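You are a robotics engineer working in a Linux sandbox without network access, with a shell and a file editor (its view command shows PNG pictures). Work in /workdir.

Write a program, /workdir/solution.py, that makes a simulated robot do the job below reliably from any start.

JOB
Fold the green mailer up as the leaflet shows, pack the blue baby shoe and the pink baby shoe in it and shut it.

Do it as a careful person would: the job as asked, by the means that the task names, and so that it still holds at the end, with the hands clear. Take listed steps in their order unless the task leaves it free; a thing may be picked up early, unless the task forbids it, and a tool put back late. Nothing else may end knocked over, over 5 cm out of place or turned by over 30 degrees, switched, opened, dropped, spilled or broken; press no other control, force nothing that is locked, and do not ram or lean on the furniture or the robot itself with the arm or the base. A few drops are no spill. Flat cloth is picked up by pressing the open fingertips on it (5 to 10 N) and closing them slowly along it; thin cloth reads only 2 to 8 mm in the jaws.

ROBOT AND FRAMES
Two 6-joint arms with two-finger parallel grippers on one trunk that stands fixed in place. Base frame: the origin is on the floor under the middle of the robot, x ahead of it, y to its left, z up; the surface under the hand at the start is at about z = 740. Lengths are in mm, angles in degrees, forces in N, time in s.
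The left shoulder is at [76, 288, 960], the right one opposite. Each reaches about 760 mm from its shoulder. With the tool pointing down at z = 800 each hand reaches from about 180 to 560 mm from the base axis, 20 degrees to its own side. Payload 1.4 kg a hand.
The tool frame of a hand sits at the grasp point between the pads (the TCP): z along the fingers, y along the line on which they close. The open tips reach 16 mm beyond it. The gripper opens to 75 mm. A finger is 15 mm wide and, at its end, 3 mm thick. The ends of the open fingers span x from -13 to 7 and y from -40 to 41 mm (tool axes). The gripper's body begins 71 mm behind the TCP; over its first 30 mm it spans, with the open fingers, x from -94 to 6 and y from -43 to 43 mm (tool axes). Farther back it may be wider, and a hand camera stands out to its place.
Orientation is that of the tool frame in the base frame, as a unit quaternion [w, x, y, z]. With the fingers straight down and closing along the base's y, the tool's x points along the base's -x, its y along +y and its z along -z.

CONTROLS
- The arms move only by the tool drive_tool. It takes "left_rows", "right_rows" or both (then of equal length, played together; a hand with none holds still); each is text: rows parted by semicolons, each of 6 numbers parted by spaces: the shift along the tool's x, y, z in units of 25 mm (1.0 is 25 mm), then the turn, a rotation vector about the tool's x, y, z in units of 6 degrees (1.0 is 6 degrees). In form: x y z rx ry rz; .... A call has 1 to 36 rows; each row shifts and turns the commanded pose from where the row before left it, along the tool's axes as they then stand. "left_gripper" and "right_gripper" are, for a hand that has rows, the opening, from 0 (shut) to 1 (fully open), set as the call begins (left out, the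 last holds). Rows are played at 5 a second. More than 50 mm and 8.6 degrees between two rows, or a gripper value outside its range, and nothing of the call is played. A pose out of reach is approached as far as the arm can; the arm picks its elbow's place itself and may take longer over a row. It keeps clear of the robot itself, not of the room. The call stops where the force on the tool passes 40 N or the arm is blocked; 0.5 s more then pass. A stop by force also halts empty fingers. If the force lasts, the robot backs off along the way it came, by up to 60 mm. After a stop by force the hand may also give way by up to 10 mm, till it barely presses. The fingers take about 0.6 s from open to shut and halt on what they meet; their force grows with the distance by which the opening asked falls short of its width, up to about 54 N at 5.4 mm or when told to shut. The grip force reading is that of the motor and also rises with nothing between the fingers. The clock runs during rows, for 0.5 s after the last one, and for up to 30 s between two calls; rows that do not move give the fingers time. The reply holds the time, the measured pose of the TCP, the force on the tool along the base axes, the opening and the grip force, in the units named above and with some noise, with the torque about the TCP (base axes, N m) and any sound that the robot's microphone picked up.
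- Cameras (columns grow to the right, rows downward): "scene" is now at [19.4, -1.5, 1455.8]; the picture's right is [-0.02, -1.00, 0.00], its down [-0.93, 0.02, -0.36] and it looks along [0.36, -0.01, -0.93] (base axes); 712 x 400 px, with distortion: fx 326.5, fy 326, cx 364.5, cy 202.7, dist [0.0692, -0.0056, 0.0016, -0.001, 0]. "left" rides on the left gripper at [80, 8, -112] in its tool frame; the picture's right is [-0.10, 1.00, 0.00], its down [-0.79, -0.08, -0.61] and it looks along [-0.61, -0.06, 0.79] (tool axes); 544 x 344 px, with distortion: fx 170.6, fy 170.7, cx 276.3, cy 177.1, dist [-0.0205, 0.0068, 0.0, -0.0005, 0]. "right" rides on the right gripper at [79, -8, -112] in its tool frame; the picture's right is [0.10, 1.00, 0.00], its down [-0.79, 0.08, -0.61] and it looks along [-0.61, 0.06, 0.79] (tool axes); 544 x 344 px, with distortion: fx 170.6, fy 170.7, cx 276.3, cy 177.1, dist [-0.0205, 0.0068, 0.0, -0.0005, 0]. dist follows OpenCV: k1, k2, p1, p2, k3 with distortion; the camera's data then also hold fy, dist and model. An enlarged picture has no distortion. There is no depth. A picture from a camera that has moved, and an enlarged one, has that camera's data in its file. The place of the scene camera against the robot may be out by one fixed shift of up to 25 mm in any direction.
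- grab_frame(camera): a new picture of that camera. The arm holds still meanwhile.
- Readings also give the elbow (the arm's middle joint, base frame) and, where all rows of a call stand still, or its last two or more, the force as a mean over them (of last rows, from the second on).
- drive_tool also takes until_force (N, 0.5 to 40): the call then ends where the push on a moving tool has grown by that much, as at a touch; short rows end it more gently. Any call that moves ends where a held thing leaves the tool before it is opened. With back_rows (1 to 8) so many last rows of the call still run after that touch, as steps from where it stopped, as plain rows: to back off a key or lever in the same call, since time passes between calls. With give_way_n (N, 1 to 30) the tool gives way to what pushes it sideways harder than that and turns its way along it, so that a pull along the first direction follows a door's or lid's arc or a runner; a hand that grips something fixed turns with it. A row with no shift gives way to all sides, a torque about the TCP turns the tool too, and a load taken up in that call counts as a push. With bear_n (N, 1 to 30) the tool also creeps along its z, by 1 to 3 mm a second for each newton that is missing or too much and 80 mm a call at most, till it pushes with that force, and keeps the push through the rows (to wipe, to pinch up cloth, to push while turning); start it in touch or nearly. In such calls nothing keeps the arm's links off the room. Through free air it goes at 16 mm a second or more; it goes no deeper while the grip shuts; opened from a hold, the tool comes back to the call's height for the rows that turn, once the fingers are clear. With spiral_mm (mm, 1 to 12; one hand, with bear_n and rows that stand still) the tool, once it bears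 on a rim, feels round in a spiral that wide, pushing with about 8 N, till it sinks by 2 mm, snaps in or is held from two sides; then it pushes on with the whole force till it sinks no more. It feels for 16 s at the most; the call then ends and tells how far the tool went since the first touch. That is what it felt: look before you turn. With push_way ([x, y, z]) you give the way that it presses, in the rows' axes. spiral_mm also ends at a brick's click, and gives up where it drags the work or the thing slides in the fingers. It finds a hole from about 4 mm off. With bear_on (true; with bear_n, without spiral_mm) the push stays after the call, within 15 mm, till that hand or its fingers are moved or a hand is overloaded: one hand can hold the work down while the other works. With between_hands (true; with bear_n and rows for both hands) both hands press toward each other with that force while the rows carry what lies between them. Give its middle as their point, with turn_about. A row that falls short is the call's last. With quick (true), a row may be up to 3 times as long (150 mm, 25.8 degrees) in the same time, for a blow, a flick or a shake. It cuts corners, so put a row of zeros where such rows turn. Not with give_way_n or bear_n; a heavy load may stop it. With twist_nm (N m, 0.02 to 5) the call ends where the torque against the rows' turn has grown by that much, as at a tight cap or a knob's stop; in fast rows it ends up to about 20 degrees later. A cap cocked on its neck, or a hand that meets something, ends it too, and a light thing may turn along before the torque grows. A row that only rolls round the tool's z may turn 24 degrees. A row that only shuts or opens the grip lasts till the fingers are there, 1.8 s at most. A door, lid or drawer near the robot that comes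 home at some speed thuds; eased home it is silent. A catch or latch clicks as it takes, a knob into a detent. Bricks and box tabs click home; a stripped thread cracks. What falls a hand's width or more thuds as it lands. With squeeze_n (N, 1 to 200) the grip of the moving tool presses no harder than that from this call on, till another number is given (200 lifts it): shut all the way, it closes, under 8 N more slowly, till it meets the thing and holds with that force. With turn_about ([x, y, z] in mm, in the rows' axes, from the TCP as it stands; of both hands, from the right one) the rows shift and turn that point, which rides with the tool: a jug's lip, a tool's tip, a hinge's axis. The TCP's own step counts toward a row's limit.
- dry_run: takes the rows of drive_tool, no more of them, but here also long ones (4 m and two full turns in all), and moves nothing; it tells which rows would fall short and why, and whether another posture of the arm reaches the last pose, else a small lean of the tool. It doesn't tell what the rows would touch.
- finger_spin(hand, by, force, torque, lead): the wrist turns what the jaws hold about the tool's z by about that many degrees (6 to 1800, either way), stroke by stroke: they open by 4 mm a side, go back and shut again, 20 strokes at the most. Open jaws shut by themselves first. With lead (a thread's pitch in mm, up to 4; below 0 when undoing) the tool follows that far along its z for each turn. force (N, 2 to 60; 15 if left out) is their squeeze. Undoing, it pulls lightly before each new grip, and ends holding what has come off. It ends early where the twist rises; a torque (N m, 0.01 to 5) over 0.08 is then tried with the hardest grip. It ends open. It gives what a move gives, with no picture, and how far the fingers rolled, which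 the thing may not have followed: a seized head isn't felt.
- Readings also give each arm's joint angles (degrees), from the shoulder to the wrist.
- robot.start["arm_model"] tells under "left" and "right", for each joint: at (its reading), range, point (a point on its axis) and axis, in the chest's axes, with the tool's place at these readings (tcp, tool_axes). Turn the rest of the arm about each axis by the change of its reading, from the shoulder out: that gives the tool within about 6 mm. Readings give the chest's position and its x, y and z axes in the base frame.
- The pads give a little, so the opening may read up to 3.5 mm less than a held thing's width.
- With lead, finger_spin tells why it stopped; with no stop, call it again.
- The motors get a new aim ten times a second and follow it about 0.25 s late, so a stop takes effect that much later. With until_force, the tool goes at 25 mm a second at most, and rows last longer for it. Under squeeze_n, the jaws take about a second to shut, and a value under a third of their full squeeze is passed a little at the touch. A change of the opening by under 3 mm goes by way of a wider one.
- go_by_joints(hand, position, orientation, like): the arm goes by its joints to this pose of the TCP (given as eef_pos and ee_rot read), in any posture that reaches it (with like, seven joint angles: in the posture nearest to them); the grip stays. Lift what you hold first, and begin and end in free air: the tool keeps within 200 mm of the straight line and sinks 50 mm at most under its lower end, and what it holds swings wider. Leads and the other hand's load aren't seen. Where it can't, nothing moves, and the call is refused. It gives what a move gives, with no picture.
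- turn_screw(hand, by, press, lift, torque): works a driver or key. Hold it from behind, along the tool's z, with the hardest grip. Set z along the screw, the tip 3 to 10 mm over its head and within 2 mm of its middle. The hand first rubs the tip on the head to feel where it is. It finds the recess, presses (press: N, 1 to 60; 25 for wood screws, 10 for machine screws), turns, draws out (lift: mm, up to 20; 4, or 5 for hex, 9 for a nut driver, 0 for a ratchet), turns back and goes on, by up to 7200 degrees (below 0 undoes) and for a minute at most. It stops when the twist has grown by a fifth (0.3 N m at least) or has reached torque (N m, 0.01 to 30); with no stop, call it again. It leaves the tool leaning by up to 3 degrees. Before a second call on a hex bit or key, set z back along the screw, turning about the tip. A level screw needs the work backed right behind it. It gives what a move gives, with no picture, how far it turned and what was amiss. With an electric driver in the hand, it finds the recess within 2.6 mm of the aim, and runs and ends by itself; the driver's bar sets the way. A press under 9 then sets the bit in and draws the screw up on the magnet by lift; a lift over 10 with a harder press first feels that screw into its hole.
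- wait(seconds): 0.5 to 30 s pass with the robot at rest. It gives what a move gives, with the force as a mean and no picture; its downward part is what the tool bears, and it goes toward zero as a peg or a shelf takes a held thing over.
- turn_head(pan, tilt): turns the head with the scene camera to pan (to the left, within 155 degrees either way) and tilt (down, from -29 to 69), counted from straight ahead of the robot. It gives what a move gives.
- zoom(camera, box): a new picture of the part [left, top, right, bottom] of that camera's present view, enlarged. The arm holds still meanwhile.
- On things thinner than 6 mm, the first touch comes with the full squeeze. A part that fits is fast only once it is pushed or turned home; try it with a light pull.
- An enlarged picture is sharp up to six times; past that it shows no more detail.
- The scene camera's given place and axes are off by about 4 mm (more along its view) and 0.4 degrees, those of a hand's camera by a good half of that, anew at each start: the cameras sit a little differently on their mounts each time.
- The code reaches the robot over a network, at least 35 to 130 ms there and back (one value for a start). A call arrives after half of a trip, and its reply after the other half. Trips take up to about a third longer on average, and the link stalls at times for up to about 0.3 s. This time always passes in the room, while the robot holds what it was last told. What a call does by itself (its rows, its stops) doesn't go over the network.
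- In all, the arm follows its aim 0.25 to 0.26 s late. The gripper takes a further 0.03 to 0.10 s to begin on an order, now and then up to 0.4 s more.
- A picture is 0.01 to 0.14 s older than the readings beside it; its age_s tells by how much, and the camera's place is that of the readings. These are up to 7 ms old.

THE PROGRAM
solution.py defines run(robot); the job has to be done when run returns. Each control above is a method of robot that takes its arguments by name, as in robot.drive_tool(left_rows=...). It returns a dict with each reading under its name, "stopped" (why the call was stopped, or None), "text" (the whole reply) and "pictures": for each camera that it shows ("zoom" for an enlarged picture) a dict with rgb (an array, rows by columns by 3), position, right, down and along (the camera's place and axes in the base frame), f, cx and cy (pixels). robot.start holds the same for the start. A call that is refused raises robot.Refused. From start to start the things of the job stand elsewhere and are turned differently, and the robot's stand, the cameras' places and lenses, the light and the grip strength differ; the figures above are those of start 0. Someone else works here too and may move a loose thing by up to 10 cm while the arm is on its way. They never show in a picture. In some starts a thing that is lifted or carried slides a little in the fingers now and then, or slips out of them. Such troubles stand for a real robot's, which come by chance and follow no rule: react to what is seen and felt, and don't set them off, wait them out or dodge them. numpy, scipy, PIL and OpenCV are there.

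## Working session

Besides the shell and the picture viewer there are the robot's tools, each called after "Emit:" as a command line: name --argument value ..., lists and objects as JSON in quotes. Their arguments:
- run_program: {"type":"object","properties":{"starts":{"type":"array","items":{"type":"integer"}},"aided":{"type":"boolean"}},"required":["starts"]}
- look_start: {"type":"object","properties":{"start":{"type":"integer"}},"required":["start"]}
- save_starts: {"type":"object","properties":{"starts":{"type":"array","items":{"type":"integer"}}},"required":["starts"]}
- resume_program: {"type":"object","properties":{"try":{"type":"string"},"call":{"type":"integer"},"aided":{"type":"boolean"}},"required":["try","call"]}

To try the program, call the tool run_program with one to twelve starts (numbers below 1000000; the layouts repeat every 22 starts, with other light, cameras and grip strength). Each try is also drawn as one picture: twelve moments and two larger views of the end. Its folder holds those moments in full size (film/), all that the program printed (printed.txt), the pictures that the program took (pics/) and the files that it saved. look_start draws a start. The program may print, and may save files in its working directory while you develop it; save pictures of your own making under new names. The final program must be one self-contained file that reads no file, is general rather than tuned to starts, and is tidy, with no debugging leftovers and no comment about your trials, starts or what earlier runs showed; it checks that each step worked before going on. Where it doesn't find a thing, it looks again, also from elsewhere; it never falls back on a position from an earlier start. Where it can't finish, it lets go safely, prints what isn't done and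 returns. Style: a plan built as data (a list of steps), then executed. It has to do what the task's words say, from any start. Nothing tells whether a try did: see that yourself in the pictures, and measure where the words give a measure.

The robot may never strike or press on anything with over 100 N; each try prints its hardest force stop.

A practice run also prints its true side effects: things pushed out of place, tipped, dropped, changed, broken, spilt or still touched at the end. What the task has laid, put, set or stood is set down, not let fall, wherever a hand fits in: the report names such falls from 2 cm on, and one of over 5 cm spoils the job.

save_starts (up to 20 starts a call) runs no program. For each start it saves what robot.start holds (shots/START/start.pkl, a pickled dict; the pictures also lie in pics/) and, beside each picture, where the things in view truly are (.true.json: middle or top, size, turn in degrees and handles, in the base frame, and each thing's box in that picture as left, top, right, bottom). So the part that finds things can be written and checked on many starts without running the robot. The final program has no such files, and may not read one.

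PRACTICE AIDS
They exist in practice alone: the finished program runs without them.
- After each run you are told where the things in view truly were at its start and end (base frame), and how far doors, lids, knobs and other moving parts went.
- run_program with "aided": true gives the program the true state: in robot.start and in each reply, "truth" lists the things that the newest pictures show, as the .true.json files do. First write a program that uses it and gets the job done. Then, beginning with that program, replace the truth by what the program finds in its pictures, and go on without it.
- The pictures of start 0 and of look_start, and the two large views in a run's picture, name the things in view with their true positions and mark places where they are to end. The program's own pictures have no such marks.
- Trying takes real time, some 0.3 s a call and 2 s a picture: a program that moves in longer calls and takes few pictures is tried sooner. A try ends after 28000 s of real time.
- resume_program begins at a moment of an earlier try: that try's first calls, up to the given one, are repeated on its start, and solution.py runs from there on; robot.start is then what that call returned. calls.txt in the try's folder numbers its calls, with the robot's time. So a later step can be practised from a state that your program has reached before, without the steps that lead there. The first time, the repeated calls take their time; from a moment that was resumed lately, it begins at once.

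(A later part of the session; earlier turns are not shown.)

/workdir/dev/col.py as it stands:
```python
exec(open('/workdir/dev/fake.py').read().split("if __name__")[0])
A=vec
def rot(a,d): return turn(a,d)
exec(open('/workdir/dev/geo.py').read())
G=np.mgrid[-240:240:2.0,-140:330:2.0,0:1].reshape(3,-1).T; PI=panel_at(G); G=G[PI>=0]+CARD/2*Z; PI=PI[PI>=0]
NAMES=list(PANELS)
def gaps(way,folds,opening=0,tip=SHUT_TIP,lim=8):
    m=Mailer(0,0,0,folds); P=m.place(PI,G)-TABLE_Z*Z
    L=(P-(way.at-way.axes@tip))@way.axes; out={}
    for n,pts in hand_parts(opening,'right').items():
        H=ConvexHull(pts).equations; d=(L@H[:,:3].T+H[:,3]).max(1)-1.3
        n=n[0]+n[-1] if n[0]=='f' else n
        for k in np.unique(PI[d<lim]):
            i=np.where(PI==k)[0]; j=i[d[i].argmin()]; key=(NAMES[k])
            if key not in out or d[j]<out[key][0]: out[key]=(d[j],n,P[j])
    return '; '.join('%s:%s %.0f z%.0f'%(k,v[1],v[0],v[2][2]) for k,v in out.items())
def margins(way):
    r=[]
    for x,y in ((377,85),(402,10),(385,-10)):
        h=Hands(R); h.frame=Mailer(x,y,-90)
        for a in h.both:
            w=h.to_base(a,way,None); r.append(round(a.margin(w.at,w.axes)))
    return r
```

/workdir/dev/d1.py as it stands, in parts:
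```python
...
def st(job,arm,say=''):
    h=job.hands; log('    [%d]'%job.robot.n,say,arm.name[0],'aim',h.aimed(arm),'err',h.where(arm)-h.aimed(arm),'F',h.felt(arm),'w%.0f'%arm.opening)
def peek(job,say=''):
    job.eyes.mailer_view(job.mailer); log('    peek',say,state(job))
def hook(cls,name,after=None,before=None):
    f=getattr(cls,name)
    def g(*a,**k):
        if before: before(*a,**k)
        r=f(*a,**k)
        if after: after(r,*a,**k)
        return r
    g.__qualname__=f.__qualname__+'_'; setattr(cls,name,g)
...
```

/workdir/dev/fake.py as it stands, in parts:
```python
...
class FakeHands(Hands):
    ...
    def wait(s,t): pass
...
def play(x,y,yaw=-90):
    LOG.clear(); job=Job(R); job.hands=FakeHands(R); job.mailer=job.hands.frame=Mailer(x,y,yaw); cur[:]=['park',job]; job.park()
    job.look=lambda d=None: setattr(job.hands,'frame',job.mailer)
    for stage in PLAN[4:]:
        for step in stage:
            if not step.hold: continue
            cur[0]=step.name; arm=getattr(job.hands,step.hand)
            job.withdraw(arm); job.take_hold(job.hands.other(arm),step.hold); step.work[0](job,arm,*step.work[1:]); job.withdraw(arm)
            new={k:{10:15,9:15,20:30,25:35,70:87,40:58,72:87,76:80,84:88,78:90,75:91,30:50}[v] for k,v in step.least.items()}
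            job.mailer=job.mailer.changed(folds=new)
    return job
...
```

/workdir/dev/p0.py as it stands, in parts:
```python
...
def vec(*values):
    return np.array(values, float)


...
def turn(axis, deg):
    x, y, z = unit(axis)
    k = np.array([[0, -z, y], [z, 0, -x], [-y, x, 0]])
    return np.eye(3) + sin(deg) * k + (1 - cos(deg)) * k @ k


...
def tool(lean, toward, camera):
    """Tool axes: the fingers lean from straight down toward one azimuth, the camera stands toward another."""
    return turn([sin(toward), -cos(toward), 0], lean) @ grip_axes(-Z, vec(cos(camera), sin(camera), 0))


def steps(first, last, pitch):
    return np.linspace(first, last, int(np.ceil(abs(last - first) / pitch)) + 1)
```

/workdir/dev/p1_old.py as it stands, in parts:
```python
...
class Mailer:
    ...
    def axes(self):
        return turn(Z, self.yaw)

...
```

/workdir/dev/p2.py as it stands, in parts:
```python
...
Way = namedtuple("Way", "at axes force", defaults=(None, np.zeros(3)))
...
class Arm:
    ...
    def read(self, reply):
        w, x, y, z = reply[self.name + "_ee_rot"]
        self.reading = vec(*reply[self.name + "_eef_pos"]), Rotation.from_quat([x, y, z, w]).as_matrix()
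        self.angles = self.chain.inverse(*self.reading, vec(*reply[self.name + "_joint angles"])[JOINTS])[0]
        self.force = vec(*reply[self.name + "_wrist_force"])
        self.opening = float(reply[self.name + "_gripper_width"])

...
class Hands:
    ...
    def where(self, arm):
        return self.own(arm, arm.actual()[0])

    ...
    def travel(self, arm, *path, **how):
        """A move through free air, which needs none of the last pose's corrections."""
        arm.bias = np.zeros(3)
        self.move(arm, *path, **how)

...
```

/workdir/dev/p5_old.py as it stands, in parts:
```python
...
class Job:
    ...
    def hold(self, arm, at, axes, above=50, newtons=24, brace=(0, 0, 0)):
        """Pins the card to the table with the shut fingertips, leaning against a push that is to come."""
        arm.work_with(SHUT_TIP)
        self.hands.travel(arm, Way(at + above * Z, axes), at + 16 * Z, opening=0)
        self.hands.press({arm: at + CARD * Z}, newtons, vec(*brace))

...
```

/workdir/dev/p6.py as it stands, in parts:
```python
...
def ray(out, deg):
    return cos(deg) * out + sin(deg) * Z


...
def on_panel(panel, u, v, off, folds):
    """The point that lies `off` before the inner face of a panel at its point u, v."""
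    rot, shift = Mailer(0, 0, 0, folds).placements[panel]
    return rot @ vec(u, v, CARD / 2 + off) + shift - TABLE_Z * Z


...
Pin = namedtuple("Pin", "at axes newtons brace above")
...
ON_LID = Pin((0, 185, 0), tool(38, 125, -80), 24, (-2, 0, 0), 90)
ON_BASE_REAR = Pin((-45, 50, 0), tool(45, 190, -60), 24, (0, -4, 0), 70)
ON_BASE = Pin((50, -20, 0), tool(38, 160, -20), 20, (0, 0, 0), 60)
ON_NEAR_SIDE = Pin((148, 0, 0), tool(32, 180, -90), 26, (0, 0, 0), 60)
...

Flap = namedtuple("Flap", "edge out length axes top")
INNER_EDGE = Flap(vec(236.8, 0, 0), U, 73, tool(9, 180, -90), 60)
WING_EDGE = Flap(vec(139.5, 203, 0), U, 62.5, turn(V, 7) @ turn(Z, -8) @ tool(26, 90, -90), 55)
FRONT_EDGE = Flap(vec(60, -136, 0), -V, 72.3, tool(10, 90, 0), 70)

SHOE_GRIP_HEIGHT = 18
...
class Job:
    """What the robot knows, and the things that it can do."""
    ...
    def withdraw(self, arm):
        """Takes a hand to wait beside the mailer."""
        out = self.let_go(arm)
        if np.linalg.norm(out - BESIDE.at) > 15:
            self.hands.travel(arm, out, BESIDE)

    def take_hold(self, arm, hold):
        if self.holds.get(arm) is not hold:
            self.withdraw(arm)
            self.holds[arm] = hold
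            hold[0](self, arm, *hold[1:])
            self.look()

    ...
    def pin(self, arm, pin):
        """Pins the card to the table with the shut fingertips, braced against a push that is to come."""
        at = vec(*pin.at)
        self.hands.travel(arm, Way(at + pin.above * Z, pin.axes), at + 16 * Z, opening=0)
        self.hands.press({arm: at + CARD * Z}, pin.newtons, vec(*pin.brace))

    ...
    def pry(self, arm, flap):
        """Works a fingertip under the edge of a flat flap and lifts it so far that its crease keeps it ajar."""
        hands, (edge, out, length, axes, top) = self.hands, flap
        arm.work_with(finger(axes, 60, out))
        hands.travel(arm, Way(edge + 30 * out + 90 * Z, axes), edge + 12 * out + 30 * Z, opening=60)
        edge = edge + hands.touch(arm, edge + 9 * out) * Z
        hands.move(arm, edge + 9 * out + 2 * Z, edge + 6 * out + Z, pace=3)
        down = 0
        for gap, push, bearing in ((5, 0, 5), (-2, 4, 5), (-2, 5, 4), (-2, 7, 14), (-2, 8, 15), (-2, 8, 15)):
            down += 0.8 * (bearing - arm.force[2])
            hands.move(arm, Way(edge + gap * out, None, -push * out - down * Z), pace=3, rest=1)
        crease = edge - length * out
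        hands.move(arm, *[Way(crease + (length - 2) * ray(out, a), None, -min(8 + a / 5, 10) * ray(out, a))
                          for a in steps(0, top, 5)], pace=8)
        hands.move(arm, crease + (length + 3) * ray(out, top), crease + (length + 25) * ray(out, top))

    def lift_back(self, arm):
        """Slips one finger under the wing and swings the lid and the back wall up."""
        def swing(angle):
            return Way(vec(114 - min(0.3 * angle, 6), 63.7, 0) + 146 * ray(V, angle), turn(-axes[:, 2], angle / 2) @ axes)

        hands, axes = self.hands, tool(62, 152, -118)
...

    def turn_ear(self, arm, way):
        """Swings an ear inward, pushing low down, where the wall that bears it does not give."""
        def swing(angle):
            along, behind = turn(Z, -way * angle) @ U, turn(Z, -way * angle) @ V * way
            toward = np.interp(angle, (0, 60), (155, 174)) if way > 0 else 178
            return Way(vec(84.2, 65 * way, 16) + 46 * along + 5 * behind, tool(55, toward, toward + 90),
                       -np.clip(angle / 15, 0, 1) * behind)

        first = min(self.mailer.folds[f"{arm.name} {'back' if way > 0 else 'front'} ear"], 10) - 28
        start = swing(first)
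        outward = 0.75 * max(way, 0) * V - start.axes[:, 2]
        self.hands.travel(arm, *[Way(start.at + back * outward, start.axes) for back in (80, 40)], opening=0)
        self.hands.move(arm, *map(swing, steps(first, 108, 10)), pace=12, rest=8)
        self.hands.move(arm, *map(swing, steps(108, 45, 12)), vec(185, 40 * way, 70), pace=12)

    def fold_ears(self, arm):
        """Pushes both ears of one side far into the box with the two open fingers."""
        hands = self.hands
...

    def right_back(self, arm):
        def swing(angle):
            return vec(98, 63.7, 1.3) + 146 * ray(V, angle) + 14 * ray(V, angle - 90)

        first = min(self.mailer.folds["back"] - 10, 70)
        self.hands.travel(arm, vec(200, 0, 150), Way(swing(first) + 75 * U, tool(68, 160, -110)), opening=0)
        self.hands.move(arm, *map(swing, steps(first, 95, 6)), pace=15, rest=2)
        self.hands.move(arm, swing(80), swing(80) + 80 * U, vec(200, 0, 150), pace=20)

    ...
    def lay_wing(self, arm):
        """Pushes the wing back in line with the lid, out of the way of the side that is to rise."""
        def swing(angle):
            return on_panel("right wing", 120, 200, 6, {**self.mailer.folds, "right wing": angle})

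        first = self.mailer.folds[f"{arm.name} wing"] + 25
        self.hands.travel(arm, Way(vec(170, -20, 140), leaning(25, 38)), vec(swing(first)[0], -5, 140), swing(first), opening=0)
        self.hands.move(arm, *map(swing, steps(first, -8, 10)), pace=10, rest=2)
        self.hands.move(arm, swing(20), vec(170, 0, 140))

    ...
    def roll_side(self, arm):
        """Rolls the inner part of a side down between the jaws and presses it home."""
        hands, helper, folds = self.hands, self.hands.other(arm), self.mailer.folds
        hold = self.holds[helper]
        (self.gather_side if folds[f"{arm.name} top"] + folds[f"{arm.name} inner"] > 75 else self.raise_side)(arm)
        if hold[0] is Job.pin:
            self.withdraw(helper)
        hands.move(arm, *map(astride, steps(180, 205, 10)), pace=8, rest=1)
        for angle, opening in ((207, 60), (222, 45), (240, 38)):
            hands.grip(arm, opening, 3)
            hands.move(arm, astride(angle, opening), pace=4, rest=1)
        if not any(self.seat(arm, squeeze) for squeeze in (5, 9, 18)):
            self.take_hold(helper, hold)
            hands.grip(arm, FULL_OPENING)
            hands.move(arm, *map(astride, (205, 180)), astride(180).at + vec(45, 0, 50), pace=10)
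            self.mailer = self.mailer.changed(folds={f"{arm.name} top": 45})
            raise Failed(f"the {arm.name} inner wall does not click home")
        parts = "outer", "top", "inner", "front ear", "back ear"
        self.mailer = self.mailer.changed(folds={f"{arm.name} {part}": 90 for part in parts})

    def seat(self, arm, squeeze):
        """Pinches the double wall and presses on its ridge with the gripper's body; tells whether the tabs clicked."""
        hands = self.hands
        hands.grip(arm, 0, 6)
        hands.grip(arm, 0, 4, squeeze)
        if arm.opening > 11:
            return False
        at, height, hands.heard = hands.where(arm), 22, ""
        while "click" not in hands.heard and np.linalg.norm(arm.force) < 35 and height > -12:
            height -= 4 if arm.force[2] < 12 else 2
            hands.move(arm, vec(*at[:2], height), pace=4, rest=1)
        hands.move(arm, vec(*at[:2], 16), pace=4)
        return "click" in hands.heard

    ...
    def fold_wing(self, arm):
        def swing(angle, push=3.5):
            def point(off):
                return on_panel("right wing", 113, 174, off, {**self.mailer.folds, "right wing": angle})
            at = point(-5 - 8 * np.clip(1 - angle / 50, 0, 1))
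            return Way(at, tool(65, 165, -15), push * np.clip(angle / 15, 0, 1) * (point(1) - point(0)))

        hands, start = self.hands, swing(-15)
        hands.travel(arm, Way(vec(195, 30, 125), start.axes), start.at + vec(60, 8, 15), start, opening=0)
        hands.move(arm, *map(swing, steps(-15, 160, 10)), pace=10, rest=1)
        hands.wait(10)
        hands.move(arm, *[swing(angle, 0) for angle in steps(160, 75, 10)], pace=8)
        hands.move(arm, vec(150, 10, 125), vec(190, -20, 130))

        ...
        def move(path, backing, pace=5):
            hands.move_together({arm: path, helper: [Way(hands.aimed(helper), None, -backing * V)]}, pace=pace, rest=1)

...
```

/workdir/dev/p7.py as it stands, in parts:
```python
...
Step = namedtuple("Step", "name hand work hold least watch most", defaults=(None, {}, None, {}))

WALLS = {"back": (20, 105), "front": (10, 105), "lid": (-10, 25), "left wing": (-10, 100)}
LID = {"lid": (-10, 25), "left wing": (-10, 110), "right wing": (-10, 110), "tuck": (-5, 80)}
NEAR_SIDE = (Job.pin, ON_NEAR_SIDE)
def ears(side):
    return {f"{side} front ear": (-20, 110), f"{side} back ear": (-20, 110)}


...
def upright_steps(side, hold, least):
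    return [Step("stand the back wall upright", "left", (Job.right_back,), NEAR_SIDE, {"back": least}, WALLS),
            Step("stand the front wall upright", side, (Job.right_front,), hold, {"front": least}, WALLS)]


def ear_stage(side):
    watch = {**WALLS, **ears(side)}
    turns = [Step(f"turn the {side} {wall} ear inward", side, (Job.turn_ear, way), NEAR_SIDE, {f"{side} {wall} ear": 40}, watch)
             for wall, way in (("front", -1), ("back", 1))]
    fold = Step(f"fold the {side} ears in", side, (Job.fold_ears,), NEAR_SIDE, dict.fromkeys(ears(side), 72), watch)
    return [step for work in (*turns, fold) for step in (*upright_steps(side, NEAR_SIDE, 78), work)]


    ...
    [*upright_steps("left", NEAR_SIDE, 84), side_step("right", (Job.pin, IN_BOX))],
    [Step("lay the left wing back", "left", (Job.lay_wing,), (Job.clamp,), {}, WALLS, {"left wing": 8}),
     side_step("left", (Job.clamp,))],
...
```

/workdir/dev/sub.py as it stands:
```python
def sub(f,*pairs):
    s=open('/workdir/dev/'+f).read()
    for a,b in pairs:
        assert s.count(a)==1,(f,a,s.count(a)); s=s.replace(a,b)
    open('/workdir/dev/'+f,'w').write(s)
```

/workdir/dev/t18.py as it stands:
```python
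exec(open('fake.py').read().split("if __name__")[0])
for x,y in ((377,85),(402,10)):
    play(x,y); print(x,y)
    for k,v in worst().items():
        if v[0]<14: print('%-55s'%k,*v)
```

```bash
cd /workdir/dev
python3 - <<'E'
from sub import sub
s=open('p6.py').read()
a=s.index('    def turn_ear('); b=s.index('    def right_back(')
s=s[:a]+'''    def turn_ear(self, arm, way):
        """Swings an ear far into the box, pushing low down, where the wall that bears it does not give."""
        def swing(angle, push=3):
            along, behind = turn(Z, -way * angle) @ U, turn(Z, -way * angle) @ V * way
            toward, camera = (np.interp(angle, (0, 50, 90, 125, 150), values) for values in EAR_STANCES[way])
            return Way(vec(84.2, 65 * way, 15) + 44 * along + 5 * behind, tool(55, toward, camera),
                       -push * np.clip(angle / 30, 0, 1) * behind)

        hands, first = self.hands, min(self.mailer.folds[f"{arm.name} {'back' if way > 0 else 'front'} ear"], 10) - 28
        start = swing(first)
        outward = 0.75 * max(way, 0) * V - start.axes[:, 2]
        hands.travel(arm, *[Way(start.at + back * outward, start.axes) for back in (80, 40)], opening=0)
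        hands.move(arm, *map(swing, steps(first, 152, 10)), pace=10, rest=1)
        hands.wait(10)
        hands.move(arm, *[swing(angle, 0) for angle in steps(145, 45, 12)], vec(185, 40 * way, 70), pace=10)

'''+s[b:]
open('p6.py','w').write(s)
sub('p6.py',
('Flap = namedtuple("Flap", "edge out length axes top")','Flap = namedtuple("Flap", "edge out length axes top push pace")'),
('tool(9, 180, -90), 60)','tool(9, 180, -90), 60, 8, 8)'),
('tool(26, 90, -90), 55)','tool(26, 90, -90), 55, 8, 8)'),
('tool(10, 90, 0), 70)\n','''tool(7, 90, 0), 70, 15, 15)

# For the back ear (1) and the front ear (-1), along the swing: the azimuths that the fingers and the camera point to.
EAR_STANCES = {1: ((155, 172, 150, 136, 114), (-115, -98, -112, -126, -112)),
               -1: ((178, 178, 160, 158, 168), (-92, -92, -106, -110, -110))}
'''),
('Pin((-45, 50, 0), tool(45, 190, -60), 24, (0, -4, 0), 70)','Pin((-55, 50, 0), tool(45, 190, -60), 27, (0, -6, 0), 70)'),
('hands, (edge, out, length, axes, top) = self.hands, flap','hands, (edge, out, length, axes, top, push, pace) = self.hands, flap'),
('''        for gap, push, bearing in ((5, 0, 5), (-2, 4, 5), (-2, 5, 4), (-2, 7, 14), (-2, 8, 15), (-2, 8, 15)):
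            down += 0.8 * (bearing - arm.force[2])
            hands.move(arm, Way(edge + gap * out, None, -push * out - down * Z), pace=3, rest=1)
''','''        for gap, inward, bearing in (5, 0, 5), (-2, 4, 5), (-2, 5, 4), (-2, 3 + push / 2, 14), *[(-2, push, 15)] * 2:
            down += 0.8 * (bearing - arm.force[2])
            hands.move(arm, Way(edge + gap * out, None, -inward * out - down * Z), pace=3, rest=1)
'''),
('''        hands.move(arm, *[Way(crease + (length - 2) * ray(out, a), None, -min(8 + a / 5, 10) * ray(out, a))
                          for a in steps(0, top, 5)], pace=8)
''','''        pushes = (0, 10, 20, 45), (push, max(push, 10), max(push, 10), 10)
        hands.move(arm, *[Way(crease + (length - 2) * ray(out, a), None, -np.interp(a, *pushes) * ray(out, a))
                          for a in steps(0, top, 0.6 * pace)], pace=pace)
'''),
('''        def swing(angle):
            return on_panel("right wing", 120, 200, 6, {**self.mailer.folds, "right wing": angle})
''','''        def swing(angle):
            return on_panel("right wing", 122, 200, 6, {**self.mailer.folds, "right wing": angle})
'''),
('''        self.hands.move(arm, *map(swing, steps(first, -8, 10)), pace=10, rest=2)
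''','''        self.hands.move(arm, *map(swing, steps(first, -10, 10)), Way(swing(-25), None, 3 * V), pace=10, rest=15)
'''),
('''        hold = self.holds[helper]
''',''),
('''        if hold[0] is Job.pin:
            self.withdraw(helper)
''','''        if self.holds[helper][0] is Job.pin:
            self.withdraw(helper)
            self.holds[helper] = NEAR_SIDE
            self.pin(helper, ON_NEAR_SIDE)
'''),
('''for squeeze in (5, 9, 18)):
            self.take_hold(helper, hold)
''','''for squeeze in (5, 7, 9)):
'''),
('''        at, height, hands.heard = hands.where(arm), 22, ""
''','''        across, height, hands.heard = hands.where(arm)[0], 22, ""
'''),
('vec(*at[:2], height), pace=4, rest=1)','vec(across, 23, height), pace=4, rest=1)'),
('hands.move(arm, vec(*at[:2], 16), pace=4)','hands.move(arm, vec(across, 23, 16), pace=4)'),
('''        hands, start = self.hands, swing(-15)
''','''        hands, first = self.hands, min(self.mailer.folds[f"{arm.name} wing"], 0) - 15
        start = swing(first)
'''),
('steps(-15, 160, 10)','steps(first, 160, 10)'),
)
sub('p7.py',
('''    turns = [Step(f"turn the {side} {wall} ear inward", side, (Job.turn_ear, way), NEAR_SIDE, {f"{side} {wall} ear": 40}, watch)
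             for wall, way in (("front", -1), ("back", 1))]
    fold = Step(f"fold the {side} ears in", side, (Job.fold_ears,), NEAR_SIDE, dict.fromkeys(ears(side), 72), watch)
    return [step for work in (*turns, fold) for step in (*upright_steps(side, NEAR_SIDE, 78), work)]
''','''    turns = [Step(f"fold the {side} {wall} ear in", side, (Job.turn_ear, way), NEAR_SIDE, {f"{side} {wall} ear": 80}, watch)
             for wall, way in (("back", 1), ("front", -1))]
    return [step for work in turns for step in (*upright_steps(side, NEAR_SIDE, 80), work)]
'''),
('"left wing": (-10, 100)}','"left wing": (-25, 100)}'),
('"left wing": (-10, 110), "right','"left wing": (-25, 110), "right'),
('{"left wing": 8}','{"left wing": 6}'),
)
E
cat > x.py <<'E'
ATTEMPTS=2
def cam(job,arm): job.robot.grab_frame(camera=arm.name)
hook(Job,'raise_side',lambda r,j,a: (peek(j,'raised'),cam(j,a)))
hook(Job,'seat',lambda r,j,a,s: (peek(j,'seated %s w%.0f'%(r,a.opening))),lambda j,a,s: (st(j,a),peek(j,'seat'),cam(j,a)))
E
sed -i 's/{10:15,9:15,20:30,25:35,70:87,40:58,72:87,76:80,84:88,78:90,75:91,30:50}/{10:15,9:15,20:30,25:35,70:87,80:88,84:88,78:90,75:91,30:50}/' fake.py; python3 t18.py; ./build.py None
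```

```text
377 85
park                                                    6 l 4 [ 312.5  119.3 1001.6]
fold the back wall up                                   8 l 4 [469.9 279.6 888.6]
fold the left front ear in                              11 l 4 [333.3 347.3 864.2]
fold the left wing                                      7 l 6 [353.1 289.4 875.9]
fold the tuck                                           3 l 4 [461.1 245.7 857.3]
402 10
park                                                    6 l 4 [ 312.5  119.3 1001.6]
```

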